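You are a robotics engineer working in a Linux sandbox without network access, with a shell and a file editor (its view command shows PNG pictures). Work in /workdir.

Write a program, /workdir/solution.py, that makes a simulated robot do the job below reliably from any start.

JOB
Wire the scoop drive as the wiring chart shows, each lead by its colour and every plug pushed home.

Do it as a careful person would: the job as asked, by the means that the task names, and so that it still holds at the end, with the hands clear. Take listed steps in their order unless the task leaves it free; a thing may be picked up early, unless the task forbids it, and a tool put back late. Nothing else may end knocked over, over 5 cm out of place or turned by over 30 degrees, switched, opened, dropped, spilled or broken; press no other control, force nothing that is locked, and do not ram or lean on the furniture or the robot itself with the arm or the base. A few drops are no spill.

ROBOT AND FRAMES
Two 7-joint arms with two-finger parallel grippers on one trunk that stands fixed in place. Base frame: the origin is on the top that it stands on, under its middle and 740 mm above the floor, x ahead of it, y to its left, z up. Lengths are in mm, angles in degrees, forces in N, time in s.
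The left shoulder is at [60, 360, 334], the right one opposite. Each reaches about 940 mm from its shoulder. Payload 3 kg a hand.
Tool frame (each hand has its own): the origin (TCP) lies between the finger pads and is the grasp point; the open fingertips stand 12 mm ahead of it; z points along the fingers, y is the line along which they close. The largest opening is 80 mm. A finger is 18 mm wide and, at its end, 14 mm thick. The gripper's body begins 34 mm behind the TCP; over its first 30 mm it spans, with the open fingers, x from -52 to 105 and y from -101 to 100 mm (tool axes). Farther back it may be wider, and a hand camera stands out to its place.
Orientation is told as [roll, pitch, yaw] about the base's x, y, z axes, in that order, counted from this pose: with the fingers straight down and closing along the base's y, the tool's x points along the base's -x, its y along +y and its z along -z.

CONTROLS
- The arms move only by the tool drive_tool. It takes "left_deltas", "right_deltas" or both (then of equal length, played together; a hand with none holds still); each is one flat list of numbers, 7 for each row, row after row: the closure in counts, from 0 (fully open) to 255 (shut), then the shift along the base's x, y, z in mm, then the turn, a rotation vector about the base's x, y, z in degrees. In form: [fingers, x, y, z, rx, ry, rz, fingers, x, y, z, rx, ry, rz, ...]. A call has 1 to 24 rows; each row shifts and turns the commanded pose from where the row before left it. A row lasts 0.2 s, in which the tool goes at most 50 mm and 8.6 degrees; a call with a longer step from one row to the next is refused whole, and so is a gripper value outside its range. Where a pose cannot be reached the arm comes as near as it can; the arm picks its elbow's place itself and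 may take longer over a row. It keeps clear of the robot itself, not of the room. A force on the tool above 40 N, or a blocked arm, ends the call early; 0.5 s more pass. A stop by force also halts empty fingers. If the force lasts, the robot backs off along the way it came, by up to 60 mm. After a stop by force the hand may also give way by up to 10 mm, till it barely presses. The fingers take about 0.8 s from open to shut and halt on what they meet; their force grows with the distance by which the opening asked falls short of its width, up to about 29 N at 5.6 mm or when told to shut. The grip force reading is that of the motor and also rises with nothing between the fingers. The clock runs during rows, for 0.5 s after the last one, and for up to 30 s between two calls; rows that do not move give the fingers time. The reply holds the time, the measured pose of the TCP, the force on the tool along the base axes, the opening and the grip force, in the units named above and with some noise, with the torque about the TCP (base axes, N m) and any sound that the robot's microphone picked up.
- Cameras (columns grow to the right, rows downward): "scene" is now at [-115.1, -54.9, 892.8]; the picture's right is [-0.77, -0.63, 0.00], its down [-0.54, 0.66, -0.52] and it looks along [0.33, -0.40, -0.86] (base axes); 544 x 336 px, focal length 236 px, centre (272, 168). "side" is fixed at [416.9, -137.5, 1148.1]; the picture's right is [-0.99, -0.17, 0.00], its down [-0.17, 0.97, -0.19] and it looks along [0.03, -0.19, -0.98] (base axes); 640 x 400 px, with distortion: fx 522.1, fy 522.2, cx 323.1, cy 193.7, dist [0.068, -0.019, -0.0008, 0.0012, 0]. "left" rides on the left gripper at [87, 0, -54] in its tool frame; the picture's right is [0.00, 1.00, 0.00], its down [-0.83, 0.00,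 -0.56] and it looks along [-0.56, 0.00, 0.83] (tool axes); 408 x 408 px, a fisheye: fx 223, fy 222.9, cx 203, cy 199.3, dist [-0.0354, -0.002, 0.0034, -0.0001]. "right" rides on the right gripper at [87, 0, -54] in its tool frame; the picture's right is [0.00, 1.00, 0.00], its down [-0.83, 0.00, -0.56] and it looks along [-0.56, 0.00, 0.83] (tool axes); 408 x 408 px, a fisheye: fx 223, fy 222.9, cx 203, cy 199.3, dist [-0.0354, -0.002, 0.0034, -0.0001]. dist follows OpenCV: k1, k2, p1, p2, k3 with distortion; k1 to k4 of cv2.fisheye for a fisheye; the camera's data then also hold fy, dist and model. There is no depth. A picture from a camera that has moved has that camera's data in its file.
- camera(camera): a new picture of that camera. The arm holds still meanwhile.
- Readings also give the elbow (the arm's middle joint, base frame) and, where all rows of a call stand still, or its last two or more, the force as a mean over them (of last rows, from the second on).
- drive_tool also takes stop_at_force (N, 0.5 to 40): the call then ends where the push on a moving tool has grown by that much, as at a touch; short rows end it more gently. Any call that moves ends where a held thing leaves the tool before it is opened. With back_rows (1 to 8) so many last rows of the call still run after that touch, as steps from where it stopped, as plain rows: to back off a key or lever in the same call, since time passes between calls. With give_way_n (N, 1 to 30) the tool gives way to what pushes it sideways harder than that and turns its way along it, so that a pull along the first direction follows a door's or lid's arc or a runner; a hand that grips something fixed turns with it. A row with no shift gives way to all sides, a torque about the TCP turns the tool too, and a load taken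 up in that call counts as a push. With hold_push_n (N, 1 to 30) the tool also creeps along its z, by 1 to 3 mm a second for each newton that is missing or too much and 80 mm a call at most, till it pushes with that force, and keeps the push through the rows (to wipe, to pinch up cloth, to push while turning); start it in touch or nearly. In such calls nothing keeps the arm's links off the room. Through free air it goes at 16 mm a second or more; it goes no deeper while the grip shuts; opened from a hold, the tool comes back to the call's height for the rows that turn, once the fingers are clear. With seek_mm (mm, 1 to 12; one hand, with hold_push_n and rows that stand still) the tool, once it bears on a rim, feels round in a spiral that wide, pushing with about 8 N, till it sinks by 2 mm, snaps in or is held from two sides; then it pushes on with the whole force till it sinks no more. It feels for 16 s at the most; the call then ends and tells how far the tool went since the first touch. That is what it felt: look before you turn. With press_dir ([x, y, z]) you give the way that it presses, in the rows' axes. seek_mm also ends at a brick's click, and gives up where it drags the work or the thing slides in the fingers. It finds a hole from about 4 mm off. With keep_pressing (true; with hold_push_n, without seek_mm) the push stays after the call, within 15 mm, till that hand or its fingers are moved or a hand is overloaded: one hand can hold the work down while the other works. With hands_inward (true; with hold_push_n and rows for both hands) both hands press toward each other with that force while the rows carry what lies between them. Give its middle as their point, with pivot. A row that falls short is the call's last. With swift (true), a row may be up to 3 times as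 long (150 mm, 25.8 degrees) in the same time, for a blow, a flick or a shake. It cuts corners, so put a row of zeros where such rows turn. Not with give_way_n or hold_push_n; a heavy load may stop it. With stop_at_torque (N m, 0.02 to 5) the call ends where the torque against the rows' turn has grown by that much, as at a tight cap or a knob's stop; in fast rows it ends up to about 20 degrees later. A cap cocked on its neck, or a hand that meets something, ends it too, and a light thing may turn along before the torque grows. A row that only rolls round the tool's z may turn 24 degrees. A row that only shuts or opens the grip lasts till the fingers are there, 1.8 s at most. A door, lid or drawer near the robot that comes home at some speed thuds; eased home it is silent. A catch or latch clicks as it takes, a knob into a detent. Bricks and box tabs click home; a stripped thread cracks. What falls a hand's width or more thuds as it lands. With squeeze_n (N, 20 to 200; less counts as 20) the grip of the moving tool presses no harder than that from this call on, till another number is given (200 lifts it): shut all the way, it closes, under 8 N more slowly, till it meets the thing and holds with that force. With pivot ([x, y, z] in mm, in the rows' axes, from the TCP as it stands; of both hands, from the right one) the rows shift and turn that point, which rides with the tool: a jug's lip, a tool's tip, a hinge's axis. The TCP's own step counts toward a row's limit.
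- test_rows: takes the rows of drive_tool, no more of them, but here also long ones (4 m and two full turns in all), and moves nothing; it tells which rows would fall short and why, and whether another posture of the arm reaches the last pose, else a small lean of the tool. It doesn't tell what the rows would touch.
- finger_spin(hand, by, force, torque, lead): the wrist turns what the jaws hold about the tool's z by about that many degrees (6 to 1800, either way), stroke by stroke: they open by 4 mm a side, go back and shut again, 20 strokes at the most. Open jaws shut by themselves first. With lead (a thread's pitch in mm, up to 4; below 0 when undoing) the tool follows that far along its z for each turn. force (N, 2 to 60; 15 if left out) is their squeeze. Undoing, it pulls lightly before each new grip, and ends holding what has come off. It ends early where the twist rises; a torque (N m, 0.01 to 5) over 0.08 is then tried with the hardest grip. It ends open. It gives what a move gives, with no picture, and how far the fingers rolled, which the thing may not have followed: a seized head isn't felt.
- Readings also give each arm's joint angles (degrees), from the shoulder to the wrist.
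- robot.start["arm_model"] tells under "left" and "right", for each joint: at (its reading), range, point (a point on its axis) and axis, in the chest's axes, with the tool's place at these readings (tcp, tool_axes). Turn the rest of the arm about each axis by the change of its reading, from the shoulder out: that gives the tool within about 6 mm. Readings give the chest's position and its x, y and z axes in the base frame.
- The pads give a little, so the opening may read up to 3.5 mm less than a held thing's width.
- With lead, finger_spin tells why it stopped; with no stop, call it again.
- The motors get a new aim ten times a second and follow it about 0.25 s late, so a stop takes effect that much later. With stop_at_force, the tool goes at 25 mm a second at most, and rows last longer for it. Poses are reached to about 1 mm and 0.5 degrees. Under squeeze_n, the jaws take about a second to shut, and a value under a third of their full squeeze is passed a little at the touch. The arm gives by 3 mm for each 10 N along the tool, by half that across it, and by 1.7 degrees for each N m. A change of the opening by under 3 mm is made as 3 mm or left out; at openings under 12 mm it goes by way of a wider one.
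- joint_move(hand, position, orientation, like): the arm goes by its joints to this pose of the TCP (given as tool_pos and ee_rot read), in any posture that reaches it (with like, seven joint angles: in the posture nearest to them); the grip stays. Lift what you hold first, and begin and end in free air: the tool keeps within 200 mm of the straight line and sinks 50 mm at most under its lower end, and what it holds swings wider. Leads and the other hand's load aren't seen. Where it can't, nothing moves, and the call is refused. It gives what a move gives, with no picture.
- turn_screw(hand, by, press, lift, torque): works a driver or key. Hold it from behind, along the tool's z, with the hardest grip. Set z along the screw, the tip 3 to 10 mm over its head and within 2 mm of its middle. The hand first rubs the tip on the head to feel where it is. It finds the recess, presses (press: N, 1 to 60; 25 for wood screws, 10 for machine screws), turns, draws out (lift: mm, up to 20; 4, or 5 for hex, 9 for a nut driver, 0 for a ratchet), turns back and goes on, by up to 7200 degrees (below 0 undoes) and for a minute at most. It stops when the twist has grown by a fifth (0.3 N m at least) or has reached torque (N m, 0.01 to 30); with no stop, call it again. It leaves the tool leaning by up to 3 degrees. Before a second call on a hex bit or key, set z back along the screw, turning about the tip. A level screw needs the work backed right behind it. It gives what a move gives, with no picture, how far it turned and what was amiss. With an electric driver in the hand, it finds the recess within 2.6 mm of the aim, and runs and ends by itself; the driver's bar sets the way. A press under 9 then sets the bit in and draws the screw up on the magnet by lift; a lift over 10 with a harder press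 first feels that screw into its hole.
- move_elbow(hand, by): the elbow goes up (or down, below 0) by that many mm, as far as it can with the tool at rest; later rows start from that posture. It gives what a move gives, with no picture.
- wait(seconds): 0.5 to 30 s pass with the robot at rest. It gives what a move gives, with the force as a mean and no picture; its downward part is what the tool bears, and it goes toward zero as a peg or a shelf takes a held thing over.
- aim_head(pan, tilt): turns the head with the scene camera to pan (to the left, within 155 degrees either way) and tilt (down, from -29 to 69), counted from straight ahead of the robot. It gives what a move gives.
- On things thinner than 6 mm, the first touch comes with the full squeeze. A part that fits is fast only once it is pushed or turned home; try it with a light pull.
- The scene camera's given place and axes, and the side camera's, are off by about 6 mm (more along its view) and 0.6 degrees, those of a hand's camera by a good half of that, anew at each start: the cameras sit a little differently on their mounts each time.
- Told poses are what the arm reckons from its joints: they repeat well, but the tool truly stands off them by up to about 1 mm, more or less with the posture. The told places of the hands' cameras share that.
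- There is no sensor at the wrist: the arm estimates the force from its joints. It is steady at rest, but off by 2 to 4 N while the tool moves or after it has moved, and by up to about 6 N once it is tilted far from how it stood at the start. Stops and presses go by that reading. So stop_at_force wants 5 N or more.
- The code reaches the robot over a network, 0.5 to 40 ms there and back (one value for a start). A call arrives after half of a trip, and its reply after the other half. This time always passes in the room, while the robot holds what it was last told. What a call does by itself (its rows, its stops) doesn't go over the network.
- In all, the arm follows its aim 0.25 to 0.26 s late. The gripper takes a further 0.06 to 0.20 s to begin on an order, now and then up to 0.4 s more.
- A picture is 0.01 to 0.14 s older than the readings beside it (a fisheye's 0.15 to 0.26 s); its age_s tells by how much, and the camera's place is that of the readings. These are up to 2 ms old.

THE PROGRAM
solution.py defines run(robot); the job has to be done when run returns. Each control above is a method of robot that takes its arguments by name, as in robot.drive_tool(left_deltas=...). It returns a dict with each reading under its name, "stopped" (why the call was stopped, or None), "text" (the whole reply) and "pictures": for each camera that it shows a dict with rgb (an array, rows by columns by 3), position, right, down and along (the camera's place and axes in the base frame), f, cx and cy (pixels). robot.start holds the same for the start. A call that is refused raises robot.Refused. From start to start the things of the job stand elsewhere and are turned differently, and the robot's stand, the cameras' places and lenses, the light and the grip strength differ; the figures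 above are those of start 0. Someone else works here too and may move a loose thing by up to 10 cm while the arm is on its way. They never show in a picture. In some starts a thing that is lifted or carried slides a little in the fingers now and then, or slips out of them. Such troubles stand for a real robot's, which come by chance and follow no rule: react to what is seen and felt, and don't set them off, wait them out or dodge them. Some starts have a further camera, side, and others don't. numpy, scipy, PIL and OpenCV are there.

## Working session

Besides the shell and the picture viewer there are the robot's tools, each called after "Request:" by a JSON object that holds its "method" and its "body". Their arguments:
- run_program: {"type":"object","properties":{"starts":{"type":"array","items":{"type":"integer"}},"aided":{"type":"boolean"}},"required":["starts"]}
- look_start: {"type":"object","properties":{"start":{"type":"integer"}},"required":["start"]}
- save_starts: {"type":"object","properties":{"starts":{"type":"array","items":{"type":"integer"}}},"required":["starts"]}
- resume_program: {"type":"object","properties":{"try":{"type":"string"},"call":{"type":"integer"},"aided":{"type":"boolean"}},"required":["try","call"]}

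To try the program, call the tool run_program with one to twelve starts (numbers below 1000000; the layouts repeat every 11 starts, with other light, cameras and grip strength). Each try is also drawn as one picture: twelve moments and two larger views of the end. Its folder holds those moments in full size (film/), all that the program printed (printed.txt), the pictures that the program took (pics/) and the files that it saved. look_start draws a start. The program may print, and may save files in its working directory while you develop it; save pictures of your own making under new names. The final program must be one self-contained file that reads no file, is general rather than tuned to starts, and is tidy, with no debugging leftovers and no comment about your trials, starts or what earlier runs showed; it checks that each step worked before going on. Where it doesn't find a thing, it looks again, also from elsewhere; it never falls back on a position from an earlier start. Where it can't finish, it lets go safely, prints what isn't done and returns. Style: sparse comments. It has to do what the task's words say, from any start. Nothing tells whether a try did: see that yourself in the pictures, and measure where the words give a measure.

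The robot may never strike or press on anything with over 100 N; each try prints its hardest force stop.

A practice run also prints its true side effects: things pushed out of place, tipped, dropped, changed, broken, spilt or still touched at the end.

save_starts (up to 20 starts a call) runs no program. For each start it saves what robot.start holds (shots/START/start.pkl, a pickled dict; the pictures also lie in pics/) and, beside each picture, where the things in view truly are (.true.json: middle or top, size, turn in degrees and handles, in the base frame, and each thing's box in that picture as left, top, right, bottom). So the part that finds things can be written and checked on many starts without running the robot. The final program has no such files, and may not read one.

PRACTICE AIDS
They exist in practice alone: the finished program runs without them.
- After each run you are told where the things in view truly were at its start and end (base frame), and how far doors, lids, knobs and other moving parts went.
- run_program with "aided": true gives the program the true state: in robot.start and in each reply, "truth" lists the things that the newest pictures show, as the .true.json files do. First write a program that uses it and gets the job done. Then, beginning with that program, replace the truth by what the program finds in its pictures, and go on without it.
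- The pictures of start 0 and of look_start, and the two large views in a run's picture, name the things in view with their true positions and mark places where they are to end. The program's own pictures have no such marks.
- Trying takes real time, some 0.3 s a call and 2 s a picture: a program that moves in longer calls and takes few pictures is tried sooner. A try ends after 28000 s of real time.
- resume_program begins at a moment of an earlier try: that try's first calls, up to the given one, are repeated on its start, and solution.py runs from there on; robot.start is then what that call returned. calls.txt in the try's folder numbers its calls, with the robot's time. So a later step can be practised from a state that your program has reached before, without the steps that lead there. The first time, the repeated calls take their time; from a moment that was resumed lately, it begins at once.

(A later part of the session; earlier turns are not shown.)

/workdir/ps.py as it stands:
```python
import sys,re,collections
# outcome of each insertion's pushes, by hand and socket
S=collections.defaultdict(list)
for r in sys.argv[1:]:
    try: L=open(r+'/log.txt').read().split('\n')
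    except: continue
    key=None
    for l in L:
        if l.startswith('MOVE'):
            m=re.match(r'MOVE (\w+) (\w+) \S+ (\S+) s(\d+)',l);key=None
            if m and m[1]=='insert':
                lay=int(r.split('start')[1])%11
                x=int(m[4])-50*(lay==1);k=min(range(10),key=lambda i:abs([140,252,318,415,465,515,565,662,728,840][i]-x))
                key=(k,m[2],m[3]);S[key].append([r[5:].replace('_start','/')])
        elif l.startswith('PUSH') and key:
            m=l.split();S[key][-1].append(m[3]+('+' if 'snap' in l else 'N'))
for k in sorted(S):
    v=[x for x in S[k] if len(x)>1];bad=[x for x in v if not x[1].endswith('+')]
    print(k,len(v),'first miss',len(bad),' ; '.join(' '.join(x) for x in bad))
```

Request:
{"method": "run_program", "body": {"starts": [176,210,189,179,180,181,182,205,184,185,186,221]}}

```text
start 176: the program ran to its end; ended at 615 s after 331 calls; force stops 0; side effects: none; picture: runs/053_start176/film.png
truly, at the start (base frame, mm): red lead middle [143.0, -237.0, 4.0]; red plug middle [-13.0, -255.0, 7.0], turned 99.0 degrees; red plug middle [297.0, -208.0, 7.0], turned -81.0 degrees; orange lead middle [240.0, -240.0, 3.0]; orange plug middle [85.0, -225.0, 7.0], turned 84.0 degrees; orange plug middle [397.0, -256.0, 7.0], turned -96.0 degrees; black lead middle [650.0, -241.0, 3.0]; black plug middle [472.0, -196.0, 6.0], turned 76.0 degrees; black plug middle [827.0, -286.0, 6.0], turned -104.0 degrees; green lead middle [729.0, -311.0, 3.0]; green plug middle [543.0, -320.0, 6.0], turned 93.0 degrees; green plug middle [916.0, -301.0, 6.0], turned -87.0 degrees; blue lead middle [459.0, -407.0, 3.0]; blue plug middle [231.0, -396.0, 7.0], turned 87.0 degrees; blue plug middle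 [687.0, -418.0, 7.0], turned -93.0 degrees; wiring chart middle [496.0, 33.0, 140.0], turned 0.0 degrees
truly, at the end (base frame, mm): red lead middle [205.0, -247.0, 23.0]; red plug middle [140.0, -164.0, 34.0], turned 0.0 degrees; red plug middle [252.0, -164.0, 33.0], turned 0.0 degrees; orange lead middle [357.0, -248.0, 24.0]; orange plug middle [318.0, -164.0, 34.0], turned 0.0 degrees; orange plug middle [415.0, -164.0, 34.0], turned 0.0 degrees; black lead middle [569.0, -249.0, 18.0]; black plug middle [465.0, -163.0, 34.0], turned 0.0 degrees; black plug middle [662.0, -163.0, 34.0], turned 0.0 degrees; green lead middle [616.0, -249.0, 20.0]; green plug middle [515.0, -164.0, 34.0], turned 0.0 degrees; green plug middle [728.0, -164.0, 34.0], turned 0.0 degrees; blue lead middle [707.0, -263.0, 17.0]; blue plug middle [565.0, -162.0, 34.0], turned 0.0 degrees; blue plug middle [840.0, -162.0, 34.0], turned 0.0 degrees; wiring chart middle [496.0, 33.0, 140.0], turned 0.0 degrees
truly, parts that move: stapler arm turns from 0 (shut) to 9 (open) degrees: -0 at the start, -0 to -0 on the way, -0 at the end

start 210: the program ran to its end; ended at 780 s after 414 calls; force stops 2, the hardest at 45 N; side effects: none; picture: runs/053_start210/film.png
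truly, at the start (base frame, mm): red lead middle [356.0, -360.0, 3.0]; red plug middle [207.0, -410.0, 7.0], turned 109.0 degrees; red plug middle [505.0, -310.0, 7.0], turned -71.0 degrees; orange lead middle [451.0, -242.0, 3.0]; orange plug middle [297.0, -274.0, 7.0], turned 102.0 degrees; orange plug middle [604.0, -211.0, 7.0], turned -78.0 degrees; black lead middle [670.0, -196.0, 3.0]; black plug middle [488.0, -211.0, 6.0], turned 95.0 degrees; black plug middle [853.0, -180.0, 6.0], turned -85.0 degrees; green lead middle [726.0, -285.0, 3.0]; green plug middle [541.0, -259.0, 6.0], turned 82.0 degrees; green plug middle [910.0, -310.0, 6.0], turned -98.0 degrees; blue lead middle [603.0, -378.0, 3.0]; blue plug middle [375.0, -398.0, 7.0], turned 95.0 degrees; blue plug middle [830.0, -358.0, 7.0], turned -85.0 degrees; wiring chart middle [512.0, 37.0, 140.0], turned 1.0 degrees
truly, at the end (base frame, mm): red lead middle [256.0, -247.0, 26.0]; red plug middle [190.0, -164.0, 34.0], turned 0.0 degrees; red plug middle [302.0, -164.0, 34.0], turned 0.0 degrees; orange lead middle [407.0, -247.0, 24.0]; orange plug middle [368.0, -164.0, 34.0], turned 0.0 degrees; orange plug middle [465.0, -164.0, 34.0], turned 0.0 degrees; black lead middle [619.0, -249.0, 18.0]; black plug middle [515.0, -163.0, 34.0], turned 0.0 degrees; black plug middle [712.0, -163.0, 34.0], turned 0.0 degrees; green lead middle [666.0, -249.0, 21.0]; green plug middle [565.0, -164.0, 34.0], turned 0.0 degrees; green plug middle [778.0, -164.0, 34.0], turned 0.0 degrees; blue lead middle [757.0, -263.0, 17.0]; blue plug middle [615.0, -162.0, 34.0], turned 0.0 degrees; blue plug middle [890.0, -162.0, 34.0], turned 0.0 degrees; wiring chart middle [512.0, 37.0, 140.0], turned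 1.0 degrees
truly, parts that move: stapler arm turns from 0 (shut) to 9 (open) degrees: -0 at the start, -0 to -0 on the way, -0 at the end

start 189: the program ran to its end; ended at 666 s after 364 calls; force stops 1, the hardest at 40 N; side effects: none; picture: runs/053_start189/film.png
truly, at the start (base frame, mm): red lead middle [285.0, -449.0, 4.0]; red plug middle [129.0, -461.0, 7.0], turned 92.0 degrees; red plug middle [443.0, -456.0, 7.0], turned -94.0 degrees; orange lead middle [300.0, -263.0, 3.0]; orange plug middle [144.0, -273.0, 7.0], turned 94.0 degrees; orange plug middle [456.0, -250.0, 7.0], turned -85.0 degrees; black lead middle [672.0, -296.0, 7.0]; black plug middle [493.0, -269.0, 6.0], turned 72.0 degrees; black plug middle [849.0, -274.0, 7.0], turned -76.0 degrees; green lead middle [578.0, -329.0, 5.0]; green plug middle [395.0, -336.0, 6.0], turned 86.0 degrees; green plug middle [762.0, -310.0, 6.0], turned -87.0 degrees; blue lead middle [532.0, -448.0, 3.0]; blue plug middle [305.0, -464.0, 7.0], turned 93.0 degrees; blue plug middle [760.0, -438.0, 7.0], turned -86.0 degrees; wiring chart middle [490.0, -16.0, 140.0], turned 0.0 degrees
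truly, at the end (base frame, mm): red lead middle [204.0, -297.0, 24.0]; red plug middle [140.0, -214.0, 34.0], turned 0.0 degrees; red plug middle [252.0, -214.0, 34.0], turned 0.0 degrees; orange lead middle [357.0, -298.0, 26.0]; orange plug middle [318.0, -215.0, 35.0], turned 0.0 degrees; orange plug middle [415.0, -214.0, 34.0], turned 0.0 degrees; black lead middle [570.0, -299.0, 18.0]; black plug middle [465.0, -213.0, 34.0], turned 0.0 degrees; black plug middle [662.0, -213.0, 34.0], turned 0.0 degrees; green lead middle [612.0, -298.0, 18.0]; green plug middle [515.0, -214.0, 34.0], turned 0.0 degrees; green plug middle [728.0, -214.0, 34.0], turned -1.0 degrees; blue lead middle [707.0, -313.0, 17.0]; blue plug middle [565.0, -212.0, 34.0], turned 0.0 degrees; blue plug middle [840.0, -212.0, 34.0], turned 0.0 degrees; wiring chart middle [490.0, -16.0, 140.0], turned 0.0 degrees
truly, parts that move: stapler arm turns from 0 (shut) to 9 (open) degrees: -0 at the start, -0 to -0 on the way, -0 at the end

start 179: the program ran to its end; ended at 572 s after 322 calls; force stops 0; side effects: none; picture: runs/053_start179/film.png
truly, at the start (base frame, mm): red lead middle [149.0, -214.0, 5.0]; red plug middle [-9.0, -205.0, 7.0], turned 88.0 degrees; red plug middle [305.0, -214.0, 7.0], turned -92.0 degrees; orange lead middle [276.0, -245.0, 3.0]; orange plug middle [127.0, -197.0, 7.0], turned 72.0 degrees; orange plug middle [425.0, -294.0, 7.0], turned -108.0 degrees; black lead middle [739.0, -240.0, 3.0]; black plug middle [556.0, -257.0, 6.0], turned 92.0 degrees; black plug middle [918.0, -205.0, 6.0], turned -77.0 degrees; green lead middle [601.0, -279.0, 3.0]; green plug middle [420.0, -231.0, 6.0], turned 75.0 degrees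; green plug middle [781.0, -328.0, 6.0], turned -105.0 degrees; blue lead middle [429.0, -367.0, 3.0]; blue plug middle [201.0, -371.0, 7.0], turned 91.0 degrees; blue plug middle [658.0, -362.0, 7.0], turned -89.0 degrees; wiring chart middle [518.0, 38.0, 140.0], turned 0.0 degrees
truly, at the end (base frame, mm): red lead middle [205.0, -247.0, 28.0]; red plug middle [140.0, -164.0, 34.0], turned 0.0 degrees; red plug middle [252.0, -164.0, 34.0], turned 0.0 degrees; orange lead middle [357.0, -247.0, 24.0]; orange plug middle [318.0, -164.0, 34.0], turned 0.0 degrees; orange plug middle [415.0, -164.0, 33.0], turned 0.0 degrees; black lead middle [569.0, -249.0, 18.0]; black plug middle [465.0, -163.0, 34.0], turned 0.0 degrees; black plug middle [662.0, -163.0, 34.0], turned 0.0 degrees; green lead middle [616.0, -249.0, 20.0]; green plug middle [515.0, -164.0, 34.0], turned 0.0 degrees; green plug middle [728.0, -164.0, 34.0], turned 0.0 degrees; blue lead middle [707.0, -263.0, 17.0]; blue plug middle [565.0, -162.0, 34.0], turned 0.0 degrees; blue plug middle [840.0, -162.0, 34.0], turned 0.0 degrees; wiring chart middle [518.0, 38.0, 140.0], turned 0.0 degrees
truly, parts that move: stapler arm turns from 0 (shut) to 9 (open) degrees: -0 at the start, -0 to -0 on the way, -0 at the end

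start 180: the program ran to its end; ended at 696 s after 384 calls; force stops 0; side effects: none; picture: runs/053_start180/film.png
truly, at the start (base frame, mm): red lead middle [155.0, -218.0, 3.0]; red plug middle [-1.0, -204.0, 7.0], turned 85.0 degrees; red plug middle [311.0, -232.0, 7.0], turned -95.0 degrees; orange lead middle [295.0, -206.0, 3.0]; orange plug middle [140.0, -182.0, 7.0], turned 81.0 degrees; orange plug middle [450.0, -229.0, 7.0], turned -99.0 degrees; black lead middle [706.0, -210.0, 3.0]; black plug middle [524.0, -214.0, 6.0], turned 91.0 degrees; black plug middle [889.0, -206.0, 6.0], turned -89.0 degrees; green lead middle [645.0, -357.0, 4.0]; green plug middle [463.0, -321.0, 6.0], turned 80.0 degrees; green plug middle [825.0, -402.0, 6.0], turned -105.0 degrees; blue lead middle [444.0, -360.0, 3.0]; blue plug middle [219.0, -398.0, 7.0], turned 101.0 degrees; blue plug middle [663.0, -304.0, 7.0], turned -74.0 degrees; wiring chart middle [490.0, 34.0, 140.0], turned 0.0 degrees
truly, at the end (base frame, mm): red lead middle [206.0, -247.0, 28.0]; red plug middle [140.0, -164.0, 35.0], turned 0.0 degrees; red plug middle [252.0, -164.0, 34.0], turned 0.0 degrees; orange lead middle [358.0, -248.0, 22.0]; orange plug middle [318.0, -164.0, 34.0], turned 0.0 degrees; orange plug middle [415.0, -164.0, 34.0], turned 0.0 degrees; black lead middle [569.0, -249.0, 18.0]; black plug middle [465.0, -163.0, 34.0], turned 0.0 degrees; black plug middle [662.0, -163.0, 34.0], turned 0.0 degrees; green lead middle [616.0, -249.0, 20.0]; green plug middle [515.0, -164.0, 34.0], turned 0.0 degrees; green plug middle [728.0, -164.0, 34.0], turned 0.0 degrees; blue lead middle [707.0, -263.0, 17.0]; blue plug middle [565.0,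 -162.0, 34.0], turned 0.0 degrees; blue plug middle [840.0, -162.0, 34.0], turned 0.0 degrees; wiring chart middle [490.0, 34.0, 140.0], turned 0.0 degrees
truly, parts that move: stapler arm turns from 0 (shut) to 9 (open) degrees: -0 at the start, -0 to -0 on the way, -0 at the end

start 181: the program ran to its end; ended at 646 s after 354 calls; force stops 0; side effects: none; picture: runs/053_start181/film.png
truly, at the start (base frame, mm): red lead middle [317.0, -265.0, 3.0]; red plug middle [166.0, -308.0, 7.0], turned 106.0 degrees; red plug middle [468.0, -223.0, 7.0], turned -74.0 degrees; orange lead middle [262.0, -187.0, 3.0]; orange plug middle [106.0, -193.0, 7.0], turned 92.0 degrees; orange plug middle [419.0, -181.0, 7.0], turned -88.0 degrees; black lead middle [627.0, -354.0, 3.0]; black plug middle [444.0, -347.0, 6.0], turned 88.0 degrees; black plug middle [810.0, -363.0, 6.0], turned -93.0 degrees; green lead middle [742.0, -323.0, 4.0]; green plug middle [563.0, -372.0, 6.0], turned 105.0 degrees; green plug middle [922.0, -275.0, 6.0], turned -75.0 degrees; blue lead middle [421.0, -386.0, 3.0]; blue plug middle [193.0, -393.0, 7.0], turned 92.0 degrees; blue plug middle [649.0, -379.0, 7.0], turned -88.0 degrees; wiring chart middle [490.0, 34.0, 140.0], turned 0.0 degrees
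truly, at the end (base frame, mm): red lead middle [206.0, -247.0, 24.0]; red plug middle [140.0, -164.0, 34.0], turned 0.0 degrees; red plug middle [252.0, -164.0, 34.0], turned 0.0 degrees; orange lead middle [358.0, -248.0, 22.0]; orange plug middle [318.0, -164.0, 34.0], turned 0.0 degrees; orange plug middle [415.0, -164.0, 34.0], turned 0.0 degrees; black lead middle [568.0, -249.0, 19.0]; black plug middle [465.0, -163.0, 34.0], turned 0.0 degrees; black plug middle [662.0, -163.0, 34.0], turned 0.0 degrees; green lead middle [619.0, -249.0, 18.0]; green plug middle [515.0, -164.0, 34.0], turned 0.0 degrees; green plug middle [728.0, -164.0, 34.0], turned 0.0 degrees; blue lead middle [707.0, -263.0, 16.0]; blue plug middle [565.0, -162.0, 34.0], turned 0.0 degrees; blue plug middle [840.0, -162.0, 34.0], turned 0.0 degrees; wiring chart middle [490.0, 34.0, 140.0], turned 0.0 degrees
truly, parts that move: stapler arm turns from 0 (shut) to 9 (open) degrees: -0 at the start, -0 to -0 on the way, -0 at the end

start 182: the program ran to its end; ended at 626 s after 342 calls; force stops 0; side effects: none; picture: runs/053_start182/film.png
truly, at the start (base frame, mm): red lead middle [337.0, -374.0, 3.0]; red plug middle [181.0, -389.0, 7.0], turned 96.0 degrees; red plug middle [493.0, -358.0, 7.0], turned -84.0 degrees; orange lead middle [297.0, -218.0, 3.0]; orange plug middle [145.0, -254.0, 7.0], turned 103.0 degrees; orange plug middle [450.0, -182.0, 7.0], turned -77.0 degrees; black lead middle [743.0, -238.0, 3.0]; black plug middle [562.0, -264.0, 6.0], turned 98.0 degrees; black plug middle [924.0, -213.0, 6.0], turned -82.0 degrees; green lead middle [678.0, -307.0, 3.0]; green plug middle [492.0, -307.0, 6.0], turned 90.0 degrees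; green plug middle [865.0, -307.0, 6.0], turned -90.0 degrees; blue lead middle [538.0, -409.0, 3.0]; blue plug middle [310.0, -400.0, 7.0], turned 88.0 degrees; blue plug middle [766.0, -418.0, 7.0], turned -92.0 degrees; wiring chart middle [490.0, 34.0, 140.0], turned 0.0 degrees
truly, at the end (base frame, mm): red lead middle [206.0, -247.0, 26.0]; red plug middle [140.0, -164.0, 34.0], turned 0.0 degrees; red plug middle [252.0, -164.0, 34.0], turned 0.0 degrees; orange lead middle [357.0, -248.0, 24.0]; orange plug middle [318.0, -164.0, 34.0], turned 0.0 degrees; orange plug middle [415.0, -164.0, 34.0], turned 0.0 degrees; black lead middle [569.0, -249.0, 18.0]; black plug middle [465.0, -163.0, 34.0], turned 0.0 degrees; black plug middle [662.0, -163.0, 34.0], turned 0.0 degrees; green lead middle [616.0, -249.0, 20.0]; green plug middle [515.0, -164.0, 34.0], turned 0.0 degrees; green plug middle [728.0, -164.0, 34.0], turned 0.0 degrees; blue lead middle [706.0, -263.0, 17.0]; blue plug middle [565.0, -162.0, 34.0], turned 0.0 degrees; blue plug middle [840.0, -162.0, 34.0], turned -1.0 degrees; wiring chart middle [490.0, 34.0, 140.0], turned 0.0 degrees
truly, parts that move: stapler arm turns from 0 (shut) to 9 (open) degrees: -0 at the start, -0 to -0 on the way, -0 at the end

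start 205: the program ran to its end; ended at 776 s after 403 calls; force stops 1, the hardest at 40 N; side effects: none; picture: runs/053_start205/film.png
truly, at the start (base frame, mm): red lead middle [355.0, -390.0, 5.0]; red plug middle [199.0, -375.0, 7.0], turned 82.0 degrees; red plug middle [510.0, -418.0, 7.0], turned -98.0 degrees; orange lead middle [341.0, -207.0, 3.0]; orange plug middle [185.0, -192.0, 7.0], turned 85.0 degrees; orange plug middle [497.0, -222.0, 7.0], turned -95.0 degrees; black lead middle [624.0, -271.0, 3.0]; black plug middle [441.0, -259.0, 6.0], turned 86.0 degrees; black plug middle [806.0, -284.0, 6.0], turned -94.0 degrees; green lead middle [657.0, -191.0, 3.0]; green plug middle [471.0, -187.0, 6.0], turned 89.0 degrees; green plug middle [844.0, -195.0, 6.0], turned -91.0 degrees; blue lead middle [494.0, -401.0, 3.0]; blue plug middle [266.0, -386.0, 7.0], turned 86.0 degrees; blue plug middle [722.0, -415.0, 7.0], turned -94.0 degrees; wiring chart middle [490.0, 34.0, 140.0], turned 0.0 degrees
truly, at the end (base frame, mm): red lead middle [209.0, -248.0, 27.0]; red plug middle [140.0, -164.0, 34.0], turned 0.0 degrees; red plug middle [252.0, -164.0, 34.0], turned 0.0 degrees; orange lead middle [357.0, -248.0, 27.0]; orange plug middle [318.0, -164.0, 34.0], turned 0.0 degrees; orange plug middle [415.0, -164.0, 35.0], turned 0.0 degrees; black lead middle [569.0, -249.0, 18.0]; black plug middle [465.0, -163.0, 34.0], turned 0.0 degrees; black plug middle [662.0, -163.0, 34.0], turned 0.0 degrees; green lead middle [616.0, -249.0, 20.0]; green plug middle [515.0, -164.0, 34.0], turned 0.0 degrees; green plug middle [728.0, -164.0, 34.0], turned 0.0 degrees; blue lead middle [707.0, -263.0, 17.0]; blue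 plug middle [565.0, -162.0, 34.0], turned 0.0 degrees; blue plug middle [840.0, -162.0, 34.0], turned 0.0 degrees; wiring chart middle [490.0, 34.0, 140.0], turned 0.0 degrees
truly, parts that move: stapler arm turns from 0 (shut) to 9 (open) degrees: -0 at the start, -0 to -0 on the way, -0 at the end

start 184: the program ran to its end; ended at 793 s after 417 calls; force stops 0; side effects: none; picture: runs/053_start184/film.png
truly, at the start (base frame, mm): red lead middle [167.0, -197.0, 3.0]; red plug middle [9.0, -203.0, 7.0], turned 92.0 degrees; red plug middle [324.0, -197.0, 7.0], turned -93.0 degrees; orange lead middle [241.0, -249.0, 4.0]; orange plug middle [106.0, -181.0, 11.0], turned 52.0 degrees; orange plug middle [395.0, -260.0, 7.0], turned -81.0 degrees; black lead middle [702.0, -258.0, 3.0]; black plug middle [519.0, -259.0, 6.0], turned 90.0 degrees; black plug middle [885.0, -258.0, 6.0], turned -90.0 degrees; green lead middle [636.0, -361.0, 3.0]; green plug middle [452.0, -332.0, 6.0], turned 81.0 degrees; green plug middle [821.0, -389.0, 6.0], turned -99.0 degrees; blue lead middle [473.0, -371.0, 3.0]; blue plug middle [245.0, -355.0, 7.0], turned 86.0 degrees; blue plug middle [701.0, -387.0, 7.0], turned -94.0 degrees; wiring chart middle [490.0, 34.0, 140.0], turned 0.0 degrees
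truly, at the end (base frame, mm): red lead middle [206.0, -247.0, 25.0]; red plug middle [140.0, -164.0, 34.0], turned 0.0 degrees; red plug middle [252.0, -164.0, 34.0], turned 0.0 degrees; orange lead middle [357.0, -248.0, 25.0]; orange plug middle [318.0, -164.0, 34.0], turned 0.0 degrees; orange plug middle [415.0, -164.0, 34.0], turned 0.0 degrees; black lead middle [569.0, -249.0, 18.0]; black plug middle [465.0, -163.0, 34.0], turned 0.0 degrees; black plug middle [662.0, -163.0, 34.0], turned 0.0 degrees; green lead middle [616.0, -249.0, 21.0]; green plug middle [515.0, -164.0, 34.0], turned 0.0 degrees; green plug middle [728.0, -164.0, 34.0], turned 0.0 degrees; blue lead middle [707.0, -263.0, 17.0]; blue plug middle [565.0, -162.0, 34.0], turned 0.0 degrees; blue plug middle [840.0, -162.0, 34.0], turned 0.0 degrees; wiring chart middle [490.0, 34.0, 140.0], turned 0.0 degrees
truly, parts that move: stapler arm turns from 0 (shut) to 9 (open) degrees: -0 at the start, -0 to -0 on the way, -0 at the end

start 185: the program ran to its end; ended at 561 s after 320 calls; force stops 0; side effects: none; picture: runs/053_start185/film.png
truly, at the start (base frame, mm): red lead middle [184.0, -250.0, 3.0]; red plug middle [32.0, -212.0, 7.0], turned 76.0 degrees; red plug middle [336.0, -289.0, 7.0], turned -104.0 degrees; orange lead middle [277.0, -238.0, 3.0]; orange plug middle [122.0, -215.0, 7.0], turned 82.0 degrees; orange plug middle [432.0, -260.0, 7.0], turned -98.0 degrees; black lead middle [630.0, -272.0, 3.0]; black plug middle [451.0, -312.0, 6.0], turned 103.0 degrees; black plug middle [808.0, -231.0, 6.0], turned -77.0 degrees; green lead middle [743.0, -297.0, 3.0]; green plug middle [557.0, -305.0, 6.0], turned 92.0 degrees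; green plug middle [930.0, -290.0, 6.0], turned -88.0 degrees; blue lead middle [564.0, -387.0, 3.0]; blue plug middle [336.0, -406.0, 7.0], turned 95.0 degrees; blue plug middle [792.0, -369.0, 7.0], turned -85.0 degrees; wiring chart middle [490.0, 34.0, 140.0], turned 0.0 degrees
truly, at the end (base frame, mm): red lead middle [206.0, -247.0, 26.0]; red plug middle [140.0, -164.0, 34.0], turned 0.0 degrees; red plug middle [252.0, -164.0, 34.0], turned 0.0 degrees; orange lead middle [357.0, -248.0, 25.0]; orange plug middle [318.0, -164.0, 34.0], turned 0.0 degrees; orange plug middle [415.0, -164.0, 34.0], turned 0.0 degrees; black lead middle [569.0, -249.0, 18.0]; black plug middle [465.0, -163.0, 34.0], turned 0.0 degrees; black plug middle [662.0, -163.0, 34.0], turned 0.0 degrees; green lead middle [616.0, -249.0, 21.0]; green plug middle [515.0, -164.0, 34.0], turned 0.0 degrees; green plug middle [728.0, -164.0, 34.0], turned 0.0 degrees; blue lead middle [707.0, -263.0, 17.0]; blue plug middle [565.0, -162.0, 34.0], turned 0.0 degrees; blue plug middle [840.0, -162.0, 34.0], turned 0.0 degrees; wiring chart middle [490.0, 34.0, 140.0], turned 0.0 degrees
truly, parts that move: stapler arm turns from 0 (shut) to 9 (open) degrees: -0 at the start, -0 to -0 on the way, -0 at the end

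start 186: the program ran to its end; ended at 784 s after 424 calls; force stops 0; side effects: none; picture: runs/053_start186/film.png
truly, at the start (base frame, mm): red lead middle [146.0, -203.0, 5.0]; red plug middle [-11.0, -181.0, 7.0], turned 85.0 degrees; red plug middle [301.0, -210.0, 7.0], turned -95.0 degrees; orange lead middle [282.0, -247.0, 3.0]; orange plug middle [135.0, -191.0, 7.0], turned 69.0 degrees; orange plug middle [429.0, -302.0, 7.0], turned -111.0 degrees; black lead middle [588.0, -251.0, 3.0]; black plug middle [405.0, -249.0, 6.0], turned 89.0 degrees; black plug middle [771.0, -253.0, 6.0], turned -91.0 degrees; green lead middle [723.0, -314.0, 3.0]; green plug middle [541.0, -354.0, 6.0], turned 103.0 degrees; green plug middle [905.0, -273.0, 6.0], turned -77.0 degrees; blue lead middle [564.0, -390.0, 3.0]; blue plug middle [336.0, -368.0, 7.0], turned 84.0 degrees; blue plug middle [791.0, -413.0, 7.0], turned -96.0 degrees; wiring chart middle [495.0, 35.0, 140.0], turned 1.0 degrees
truly, at the end (base frame, mm): red lead middle [205.0, -247.0, 27.0]; red plug middle [140.0, -164.0, 34.0], turned 0.0 degrees; red plug middle [252.0, -164.0, 34.0], turned 0.0 degrees; orange lead middle [359.0, -249.0, 24.0]; orange plug middle [318.0, -164.0, 34.0], turned 0.0 degrees; orange plug middle [415.0, -165.0, 33.0], turned 0.0 degrees; black lead middle [569.0, -249.0, 18.0]; black plug middle [465.0, -163.0, 34.0], turned 0.0 degrees; black plug middle [662.0, -163.0, 34.0], turned 0.0 degrees; green lead middle [616.0, -249.0, 21.0]; green plug middle [515.0, -164.0, 34.0], turned 0.0 degrees; green plug middle [728.0, -164.0, 34.0], turned -1.0 degrees; blue lead middle [707.0, -263.0, 17.0]; blue plug middle [565.0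, -162.0, 34.0], turned 0.0 degrees; blue plug middle [840.0, -162.0, 34.0], turned 0.0 degrees; wiring chart middle [495.0, 35.0, 140.0], turned 1.0 degrees
truly, parts that move: stapler arm turns from 0 (shut) to 9 (open) degrees: -0 at the start, -0 to -0 on the way, -0 at the end

start 221: the program ran to its end; ended at 799 s after 443 calls; force stops 1, the hardest at 40 N; side effects: none; picture: runs/053_start221/film.png
truly, at the start (base frame, mm): red lead middle [356.0, -360.0, 3.0]; red plug middle [207.0, -410.0, 7.0], turned 109.0 degrees; red plug middle [505.0, -310.0, 7.0], turned -71.0 degrees; orange lead middle [451.0, -242.0, 3.0]; orange plug middle [297.0, -274.0, 7.0], turned 102.0 degrees; orange plug middle [604.0, -211.0, 7.0], turned -78.0 degrees; black lead middle [670.0, -196.0, 3.0]; black plug middle [488.0, -211.0, 6.0], turned 95.0 degrees; black plug middle [853.0, -180.0, 6.0], turned -85.0 degrees; green lead middle [726.0, -285.0, 3.0]; green plug middle [541.0, -259.0, 6.0], turned 82.0 degrees; green plug middle [910.0, -310.0, 6.0], turned -98.0 degrees; blue lead middle [603.0, -378.0, 3.0]; blue plug middle [375.0, -398.0, 7.0], turned 95.0 degrees; blue plug middle [830.0, -358.0, 7.0], turned -85.0 degrees; wiring chart middle [512.0, 37.0, 140.0], turned 1.0 degrees
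truly, at the end (base frame, mm): red lead middle [257.0, -246.0, 26.0]; red plug middle [190.0, -164.0, 34.0], turned 0.0 degrees; red plug middle [302.0, -164.0, 34.0], turned 0.0 degrees; orange lead middle [407.0, -247.0, 25.0]; orange plug middle [368.0, -164.0, 34.0], turned 0.0 degrees; orange plug middle [465.0, -164.0, 34.0], turned 0.0 degrees; black lead middle [619.0, -249.0, 18.0]; black plug middle [515.0, -163.0, 34.0], turned 0.0 degrees; black plug middle [712.0, -163.0, 34.0], turned 0.0 degrees; green lead middle [666.0, -249.0, 21.0]; green plug middle [565.0, -164.0, 34.0], turned 0.0 degrees; green plug middle [778.0, -164.0, 34.0], turned 0.0 degrees; blue lead middle [757.0, -263.0, 17.0]; blue plug middle [615.0, -162.0, 34.0], turned 0.0 degrees; blue plug middle [890.0, -162.0, 34.0], turned 0.0 degrees; wiring chart middle [512.0, 37.0, 140.0], turned 1.0 degrees
truly, parts that move: stapler arm turns from 0 (shut) to 9 (open) degrees: -0 at the start, -0 to -0 on the way, -0 at the end
```

```bash
cd /workdir; grep -h "SETBACK\|RESEAT" runs/053_*/log.txt | cut -c1-140; python ps.py runs/053_*; for d in runs/053_*; do grep -H "passed its limit\|blocked" $d/log.txt | grep -v "^.*PUSH" | sed -E "s/'press_dir[^]]*\]//" | cut -c1-260; done
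```

```text
SETBACK the arm fell short [ 305.3 -323.4   45.8] 19.9 [ 121.   -8. -122.  173.  -22.   16. -156.]
SETBACK something is in the fingers' way [ 357.8 -323.7   22.9] 21.1 [  68.   58.   -1.   76.  -10.   43. -107.]
SETBACK something is in the fingers' way [ 358.7 -323.7   22.5] 21.1 [  66.   59.    1.   75.  -12.   44. -106.]
SETBACK something is in the fingers' way [ 344.9 -309.8   25.8] 21.1 [ 66.  55.   2.  81. -14.  43. -98.]
SETBACK something is in the fingers' way [ 345.8 -307.7   21.9] 21.1 [ 67.  55.   2.  81. -13.  42. -98.]
SETBACK the arm fell short [ 308.3 -331.8   45.5] 19.9 [ 117.   -9. -121.  172.  -24.   16. -152.]
SETBACK the arm fell short [ 303.1 -246.    73.1] 12.0 [ -31.   16.   59.  155.  147.  -12. -210.]
SETBACK the arm fell short [ 216.3 -261.3  106.4] 12.0 [  13.   -6.  -15.  174. -135.  -15.   54.]
(0, 'red', 'leftR') 12 first miss 0 
(1, 'red', 'leftR') 10 first miss 0 
(1, 'red', 'right') 2 first miss 0 
(2, 'orange', 'right') 12 first miss 1 053/180 5.2N -0.3+
(3, 'orange', 'right') 12 first miss 2 053/186 -4.4N -1.4+ ; 053/205 -4.3N 0.4+
(4, 'black', 'right') 12 first miss 0 
(5, 'green', 'right') 12 first miss 0 
(6, 'blue', 'right') 12 first miss 0 
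(7, 'black', 'right') 12 first miss 0 
(8, 'green', 'right') 12 first miss 0 
(9, 'blue', 'right') 12 first miss 2 053/210 7.2N 3.0+ ; 053/221 6.7N 1.4+
runs/053_start189/log.txt:right 8 {'hold_push_n': 21.0, , 'squeeze_n': 20.0} [ 499.5 -435.3   14.2] [0.2, -12.0, -172.4] 15.6 [0.9, -1.7, 1.2] [  -5.   26.   -4.  137.   -4.   28. -193.] stopped in row 3 (right hand): the force on the tool passed its limit at 
runs/053_start205/log.txt:right 1 {'stop_at_force': 12} [ 309.5 -303.2   13.9] [-0.1, -12.1, -164.8] 19.9 [-1.6, -0.5, -0.8] [  27.   14.   -8.  170.   17.    9. -194.] stopped in row 1 (right hand): the force on the tool passed its limit at 40 N (the readings
runs/053_start210/log.txt:right 1 {} [ 303.1 -162.    49. ] [1.5, -9.5, 89.7] 23.8 [-1.2, -0.7, -0.8] [-10.  14.  31. 168. -44.  -3. -26.] stopped in row 1 (right hand): the force on the tool passed its limit at 45 N (the readings are from after the stop); the
runs/053_start210/log.txt:right 2 {} [ 304.7 -161.    70.4] [0.9, -11.3, 89.5] 21.0 [-0.4, 0.2, -0.4] [-24.   8.  69. 169.  52.   1. -98.] stopped in row 2 (right hand): the force on the tool passed its limit at 40 N (the readings are from after the stop); the
runs/053_start221/log.txt:right 8 {'hold_push_n': 21.0, , 'squeeze_n': 20.0} [ 400.3 -320.2   19.7] [0.1, -12.1, 2.0] 12.3 [-0.2, -0.5, -0.5] [ -1.  23.  12. 167.  17. -22.  -9.] stopped in row 3 (right hand): the force on the tool passed its limit at 40 N (th
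```

```bash
cd /workdir; sed -n 1,420p final.py
```

```text
"""Wire the scoop drive: find the sockets, read the chart, plug in both ends of every lead."""
import re
from collections import Counter
from contextlib import suppress
from dataclasses import dataclass
from itertools import combinations, product

import cv2
import numpy as np
from scipy import ndimage
from scipy.optimize import least_squares
from scipy.spatial.transform import Rotation
from scipy.special import expit

UP = np.array([0.0, 0.0, 1.0])
TOOL_DOWN = np.diag([-1.0, 1.0, -1.0])


def turn(axes, angles):
    return Rotation.from_euler(axes, angles, degrees=True).as_matrix()


def heading(yaw):
    return np.stack([np.cos(np.radians(yaw)), np.sin(np.radians(yaw)), np.zeros(np.shape(yaw))], -1)


def bearing(vector):
    return np.degrees(np.arctan2(vector[..., 1], vector[..., 0]))


def span(vector):
    """Length as seen from above."""
    return np.hypot(vector[..., 0], vector[..., 1])


def wrap(angle, middle=0.0):
    return (angle - middle + 180.0) % 360.0 - 180.0 + middle


def frame(yaw, pitch=0.0, roll=0.0):
    """Axes ahead, left and up of a thing that points along yaw, nose raised by pitch."""
    return turn("z", yaw) @ turn("x", roll) @ turn("y", -pitch)


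def box(xs, ys, zs):
    return np.array([[x, y, z] for x in xs for y in ys for z in zs], float)


def sample(image, uv, border=cv2.BORDER_REPLICATE):
    uv = np.asarray(uv, np.float32)
    return cv2.remap(image, uv[..., 0], uv[..., 1], cv2.INTER_LINEAR, borderMode=border)


def blur(image, sigma):
    return cv2.GaussianBlur(image, (0, 0), sigma)


@dataclass
class Pose:
    pos: np.ndarray
    axes: np.ndarray

    def __matmul__(self, other):
        return Pose(self.pos + self.axes @ other.pos, self.axes @ other.axes)

    def inverse(self):
        return Pose(-self.axes.T @ self.pos, self.axes.T)

    def place(self, points):
        return self.pos + np.asarray(points, float) @ self.axes.T

    def shifted(self, by):
        return Pose(self.pos + by, self.axes)

    def at_height(self, z):
        return self.shifted((z - self.pos[2]) * UP)


def tool(pos, yaw, lean=0.0, roll=0.0):
    """Fingers down, the camera trailing the given bearing, the wrist leaning back from it."""
    return Pose(np.array(pos, float), frame(yaw, lean, roll) @ TOOL_DOWN)


# ---------------------------------------------------------------- hand cameras

PAD_HALF_WIDTH, PAD_TIP, PAD_ROOT, PAD_THICKNESS = 8.75, 9.8, -3.0, 9.35


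class View:
    """A fisheye picture of a hand camera; mount is its offset and twist in the tool frame."""

    def __init__(self, picture, tcp, axes, opening, mount):
        self.rgb = picture["rgb"].astype(np.float32)
        self.tcp, self.axes, self.opening, self.mount = np.array(tcp), axes, opening, mount
        self.told_place = np.array(picture["position"], float)
        self.told_axes = np.array([picture["right"], picture["down"], picture["along"]]).T
        self.focal = np.array([picture["f"], picture.get("fy", picture["f"])])
        self.centre = np.array([picture["cx"], picture["cy"]])
        self.dist = np.array(picture["dist"], float)

    @property
    def place(self):
        return self.told_place + self.axes @ self.mount[:3]

    def project(self, points):
        twist = Rotation.from_rotvec(self.axes @ self.mount[3:], degrees=True).as_matrix()
        q = (np.asarray(points, float) - self.place) @ (twist @ self.told_axes)
        r = np.hypot(q[..., 0], q[..., 1]) + 1e-9
        angle = np.minimum(np.arctan2(r, q[..., 2]), 1.6)
        bent = angle * np.polyval(np.r_[self.dist[::-1], 1.0], angle * angle)
        return q[..., :2] * (bent / r)[..., None] * self.focal + self.centre

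    def project_tool(self, points):
        return self.project(self.tcp + np.asarray(points, float) @ self.axes.T)

    def shows(self, point):
        return sample(self.free(), self.project([[point]]), cv2.BORDER_CONSTANT)[0, 0] > 0.5

    def free(self, margin=2):
        """Pixels that show the room, not the lens rim, the hand or its fingers."""
        mask = np.zeros(self.rgb.shape[:2], np.uint8)
        cv2.circle(mask, tuple(np.round(self.centre).astype(int)), int(1.03 * self.focal[0]), 1, -1)
        rim = self.project_tool([[19.0, y, -33.0] for y in np.linspace(-110, 110, 23)])
        parts = [np.vstack([rim, [[rim[-1, 0], 1000], [rim[0, 0], 1000]]])]
        for side in (-1, 1):
            inner = self.opening / 2
            pad = box((-9, 9), (side * inner, side * (inner + 13)), (PAD_ROOT - 2, PAD_TIP))
            neck = np.vstack([box((-10, 10), (side * (inner + 6), side * (inner + 13)), (-1,)),
                              box((-11, 11), (side * (inner + 12), side * (inner + 27)), (-22, -36))])
            parts += [cv2.convexHull(self.project_tool(p).astype(np.float32))[:, 0] for p in (pad, neck)]
        for part in parts:
            cv2.fillPoly(mask, [np.round(part * 8).astype(np.int32)], 0, shift=3)
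        return cv2.erode(mask, np.ones((2 * margin + 1,) * 2, np.uint8)).astype(np.float32)


def pad_edges(opening):
    """Points on the pads' tip and back edges, each with a neighbour on its bright side."""
    points, outside = [], []
    for side in (-1, 1):
        for t in np.linspace(0.25, 0.75, 5):
            points.append([PAD_HALF_WIDTH, side * (opening / 2 + t * PAD_THICKNESS), PAD_TIP])
            outside.append([0, 0, 0.5])
            points.append([PAD_HALF_WIDTH, side * (opening / 2 + PAD_THICKNESS),
                           PAD_ROOT + t * (PAD_TIP - PAD_ROOT)])
            outside.append([0, side * 0.5, 0])
    return np.array(points), np.array(points) + outside


def find_pad_edges(views):
    """Measure the pads' edges; gives a function for their misfit under the present mount."""
    mount = views[0].mount
    seen = [(v, np.log(blur(v.rgb.mean(2), 0.6) + 8), *pad_edges(v.opening)) for v in views]
    grid = box(*[np.arange(-11.25, 11.3, 0.75)] * 3)[:, None]
    contrast = sum((sample(grey, v.project_tool(2 * out - on - grid))
                    - sample(grey, v.project_tool(3 * on - 2 * out - grid))).clip(-0.6, 0.6).sum(1)
                   for v, grey, on, out in seen)
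    mount[:3] += grid[np.argmax(contrast), 0]
    steps = np.linspace(-3.5, 3.5, 29)
    edges = []
    for view, _, on, out in seen:
        uv = view.project_tool(on)
        normal = view.project_tool(out) - uv
        normal /= np.linalg.norm(normal, axis=1, keepdims=True)
        profile = sample(blur(view.rgb.mean(2), 0.7), uv[:, None] + steps[:, None] * normal[:, None])
        rise = np.gradient(profile, axis=1)
        weight = (rise - 0.5 * rise.max(1, keepdims=True)).clip(0) + 1e-9
        shift = (weight * steps).sum(1) / weight.sum(1)
        edges.append((view, on, uv + shift[:, None] * normal, normal))
    return lambda: np.concatenate([((v.project_tool(on) - uv) * n).sum(1) for v, on, uv, n in edges])


def mount_prior(mount):
    return mount / np.array([4.0, 4.0, 4.0, 0.3, 0.3, 0.3])


def calibrate(views):
    """Set the camera's mount so that it sees the finger pads where they are."""
    mount = views[0].mount
    pad_misfit = find_pad_edges(views)

    def misfit(guess):
        mount[:] = guess
        return np.r_[pad_misfit() / 0.4, mount_prior(guess)]

    mount[:] = least_squares(misfit, mount.copy(), loss="soft_l1").x
    return pad_misfit


# ---------------------------------------------------------------- colours

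HUES = {"red": (-25, 8), "orange": (9, 42), "green": (105, 175), "blue": (200, 245)}
COLOURS = (*HUES, "black")


def ramp(value, low, high):
    return np.clip((value - low) / (high - low), 0.0, 1.0)


def tints(ratio):
    """How strongly each pixel shows each lead's colour, given its ratio to the ground's colour."""
    hue = wrap(cv2.cvtColor(blur(ratio.astype(np.float32), 1.1), cv2.COLOR_RGB2HSV)[..., 0], 120.0)
    darkest, brightest = ratio.min(2), ratio.max(2)
    purity = (brightest - darkest) / np.maximum(1 - darkest, 0.2)
    strength = ramp(darkest, 0.75, 0.42) * ramp(purity, 0.12, 0.28)
    found = {name: strength * ramp(hue, low - 4, low + 2) * ramp(hue, high + 4, high - 2)
             for name, (low, high) in HUES.items()}
    found["black"] = ramp(brightest, 0.72, 0.4) * (1 - sum(found.values())).clip(0)
    return {name: tint.astype(np.float32) for name, tint in found.items()}


# ---------------------------------------------------------------- modules and chart

@dataclass
class Row:
    """The modules' front face: y at x = 500, the bearing into them, the depth of table before them."""
    y: float
    yaw: float = 90.0
    depth: float = 0.0

    @property
    def inward(self):
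        return heading(self.yaw)

    def point(self, x, gap=0.0, z=0.0):
        x, gap, z = (np.asarray(v, float)[..., None] for v in (x, gap, z))
        return [500.0, self.y, 0.0] + (x - 500.0) * heading(self.yaw - 90) - gap * self.inward + z * UP

    def gap(self, points):
        return (self.point(500.0) - points) @ self.inward


def face_picture(view, row, xs, zs):
    """The front faces seen square on, and where they are in view."""
    uv = view.project(row.point(xs[None], 0.0, zs[:, None]))
    return sample(view.rgb.mean(2), uv), sample(view.free(), uv, cv2.BORDER_CONSTANT)


def find_row(views):
    """The upright plane on which the views agree best."""
    xs, zs = np.arange(60.0, 960.0, 2.5), np.arange(10.0, 66.0, 2.5)

    def agreement(row):
        details = []
        for view in views:
            grey, free = face_picture(view, row, xs, zs)
            detail = np.log((grey + 8) / (cv2.blur(grey, (11, 1)) + 8))
            details.append(detail / np.sqrt(blur(detail * detail, 4) + 1e-3) * free)
        return sum((a * b).sum() for a, b in combinations(details, 2))

    rough = max((Row(y) for y in np.arange(-280.0, -60.0, 4.0)), key=agreement)
    return max((Row(rough.y + dy, 90.0 + yaw) for dy in range(-8, 9, 2) for yaw in range(-4, 5)), key=agreement)


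def table_depth(views, row):
    """How far from the face the table ends: the sharpest lasting change of shade and hue."""
    gaps = np.arange(150.0, 460.0, 1.5)
    steps = []
    for view in views:
        uv = view.project(row.point(view.place[0] + np.arange(-150.0, 150.0, 3.0)[None], gaps[:, None]))
        shade = ndimage.median_filter(np.log(sample(view.rgb, uv) + 8), (21, 1, 1))
        free = sample(view.free(6), uv, cv2.BORDER_CONSTANT)
        steps.append(((shade[6:] - shade[:-6]) * (free[6:] * free[:-6])[..., None]))
    change = np.median(np.hstack(steps), axis=1)
    step = np.abs(change.mean(1)) + 3.0 * np.ptp(change, axis=1)
    return gaps[3 + np.argmax(ndimage.gaussian_filter1d(step, 1.5))] if step.max() > 0.06 else gaps[-1]


def socket_match(view, row, xs, zs):
    """Likeness of each spot of the faces to a plate with a round, twin, flat or square hole."""
    pitch = xs[1] - xs[0]
    x, z = np.abs(np.meshgrid(np.arange(-15, 15.1, pitch), np.arange(-12, 12.1, pitch)))
    holes = (3.5 - np.hypot(x, z), 2.8 - np.hypot(x - 4.7, z),
             np.minimum(6.8 - x, 3.0 - z), np.minimum(6.8 - x, 4.9 - z))
    casing = expit(np.maximum(x - 12.0, z - 10.0) / 0.7)
    templates = [-(expit(hole / 0.7) + shade * casing) for hole in holes for shade in (0.05, 0.4, 0.9)]
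    grey, free = face_picture(view, row, xs, zs)
    match = np.max([cv2.matchTemplate(grey, t.astype(np.float32), cv2.TM_CCOEFF_NORMED) for t in templates], 0)
    return np.pad(match, [(n // 2, n // 2) for n in x.shape]), cv2.erode(free, np.ones(x.shape))


def sight_socket(view, row, x, z, bare=0.9):
    """Where on the faces the view shows the socket that is expected near (x, z), or None."""
    steps = np.arange(-22.0, 22.1, 1 / 3)
    match, free = socket_match(view, row, x + steps, z + steps)
    i, j = np.unravel_index(np.argmax(match), match.shape)
    if match[i, j] < 0.75 or free[i, j] < bare:
        return None
    return row.point(x + steps[j], 0.0, z + steps[i])


def find_sockets(views, row, pad_misfit):
    """Adjust the row and the camera's mount to all sightings; gives the sockets in their order."""
    xs, zs = np.arange(40.0, 980.0), np.arange(4.0, 62.0)
    matches = []
    for view in views:
        match, free = socket_match(view, row, xs, zs)
        near = np.linalg.norm(row.point(xs) - view.place, axis=1) < 360
        matches.append(ndimage.maximum_filter(match * free * near, 5))
    response = blur(np.max(matches, 0).clip(0) ** 2, 1.0)
    line = int(np.argmax((response ** 2).sum(1)))
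    along = response[line]
    peaks = np.flatnonzero(along == ndimage.maximum_filter1d(along, 61))
    peaks = np.sort(peaks[np.argsort(-along[peaks])[:2 * len(COLOURS)]])
    if len(peaks) < 2 * len(COLOURS) or along[peaks].min() < 0.4:
        return None
    mount = views[0].mount
    state = np.r_[mount, row.y, row.yaw, zs[line], xs[peaks]]

    def sockets(guess):
        mount[:], row.y, row.yaw = guess[:6], guess[6], guess[7]
        return row.point(guess[9:], 0.0, guess[8])

    def misfit(guess):
        places = sockets(guess)
        errors = [view.project(places[k]) - uv for view, k, uv in sightings]
        return np.r_[np.ravel(errors) / 0.6, pad_misfit() / 0.6, mount_prior(mount)]

    for _ in range(2):
        sightings = [(view, k, sight_socket(view, row, x, state[8])) for view in views
                     for k, x in enumerate(state[9:]) if np.linalg.norm(row.point(x) - view.place) < 360]
        sightings = [(view, k, view.project(spot)) for view, k, spot in sightings if spot is not None]
        if len({k for _, k, _ in sightings}) < len(peaks):
            return None
        state = least_squares(misfit, state, loss="soft_l1").x
        places = sockets(state)
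    return places


def ink_colour(absorbed):
    """The lead colour of a printed line, from the shares of red, green and blue that it takes."""
    ratio = 1 - 0.7 * absorbed / absorbed.max()
    hue, saturation, _ = cv2.cvtColor(ratio.astype(np.float32)[None, None], cv2.COLOR_RGB2HSV)[0, 0]
    if saturation < 0.24:
        return "black"
    return min(HUES, key=lambda name: max(HUES[name][0] - wrap(hue, 120.0), wrap(hue, 120.0) - HUES[name][1]))


def read_chart(view, row):
    """Each colour's two terminals, counted from the left, read along the row of stems."""
    xs, heights = np.arange(200.0, 820.0), np.arange(290.0, 90.0, -1.0)
    terminals = 2 * len(COLOURS)
    readings = Counter()
    for skew in (0.0, 0.02, -0.02):
        zs = heights[:, None] + skew * (xs - 500.0)
        chart = cv2.blur(sample(view.rgb, view.project(row.point(xs[None], -100.0 - 0.25 * zs, zs))), (3, 3))
        paper = cv2.morphologyEx(chart, cv2.MORPH_CLOSE, np.ones((1, 21)))
        for line in 1 - chart / (paper + 1e-3):
            spans = [s for s, in ndimage.find_objects(ndimage.label(line.max(1) > 0.25)[0])]
            spans = [s for s in spans if 3 <= s.stop - s.start <= 14]
            for first in range(len(spans) - terminals + 1):
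                stems = spans[first:first + terminals]
                spacing = np.diff([s.start + s.stop for s in stems])
                if spacing.max() < 2.2 * spacing.min():
                    order = tuple(ink_colour(line[max(s.start - 3, 0):s.stop + 3].sum(0)) for s in stems)
                    readings[order] += all(order.count(name) == 2 for name in COLOURS)
    for order, votes in readings.most_common(1):
        if votes >= 6:
            return {name: [k for k in range(terminals) if order[k] == name] for name in COLOURS}
    return None


# ---------------------------------------------------------------- plugs

# Width and height of a plug's body and the length of its nose.
PLUG_SIZES = {"red": (13, 13, 10), "orange": (13, 13, 10), "green": (17, 11, 9),
              "blue": (16, 14, 13), "black": (19, 12, 12)}
BODY_HALF = 13.0
# Weights of red, green and blue in the contrast of a plug with what is round it.
CONTRASTS = {"red": (0.5, -0.6, -0.5), "orange": (0.7, -0.2, -0.9), "green": (-0.9, 0.7, -0.3),
             "blue": (-0.8, -0.2, 0.6), "black": (-0.5, -0.5, -0.4)}
ON_TABLE = np.array([[1, 0, 0, 0, 0, 0], [0, 1, 0, 0, 0, 0], [0, 0, 0, 0, 0, 2.5]])
IN_SOCKET = np.array([[1, 0, 0, 0, 0, 0], [0, 0.3, 0, 0, 0, 0]])


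@dataclass
class Plug:
    colour: str
    pose: Pose
    score: float = 0.0

    @property
    def pos(self):
        return self.pose.pos

    @property
    def yaw(self):
        return bearing(self.pose.axes[:, 0])


def lying(colour, pos, yaw):
    return Pose(np.array([pos[0], pos[1], PLUG_SIZES[colour][1] / 2]), frame(yaw))


def outline(view, colour, pose):
    """Points of the plug that lie on its outline in the view, and the outward normals there."""
    half = np.array([BODY_HALF, *np.array(PLUG_SIZES[colour][:2]) / 2])
    corners = np.vstack([box((-1, 1), (-1, 1), (-1, 1)) * (half - 0.9 * (1 - axis)) for axis in np.eye(3)])
    uv = view.project(pose.place(corners))
    order = cv2.convexHull(uv.astype(np.float32), returnPoints=False)[:, 0]
    points, normals = [], []
    for a, b in zip(order, np.roll(order, -1)):
        edge = uv[b] - uv[a]
        length = np.linalg.norm(edge)
        count = int(length * np.linalg.norm(pose.pos - view.place) / view.focal[0] / 1.5)
        for share in (np.arange(count) + 0.5) / max(count, 1):
            points.append(corners[a] + share * (corners[b] - corners[a]))
            normals.append([edge[1] / length, -edge[0] / length])
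    across = np.cross([1.0, 0.0, 0.0], pose.inverse().place(view.place))
    across /= np.linalg.norm(across)
    for back, radius in zip(np.linspace(15.0, 27.0, 9), np.linspace(3.8, 2.4, 9)):
        for side in (across, -across):
            point = side * radius - [back, 0.0, 0.0]
            on, out = view.project(pose.place([point, point + side]))
            if cv2.pointPolygonTest(uv[order].astype(np.float32), tuple(on), True) < -1.0:
                points.append(point)
                normals.append((out - on) / np.linalg.norm(out - on))
    return np.array(points), np.array(normals)


def fit_plug(views, colour, pose, freedoms=ON_TABLE, steps=(1.5, 0.6, 0.25)):
```

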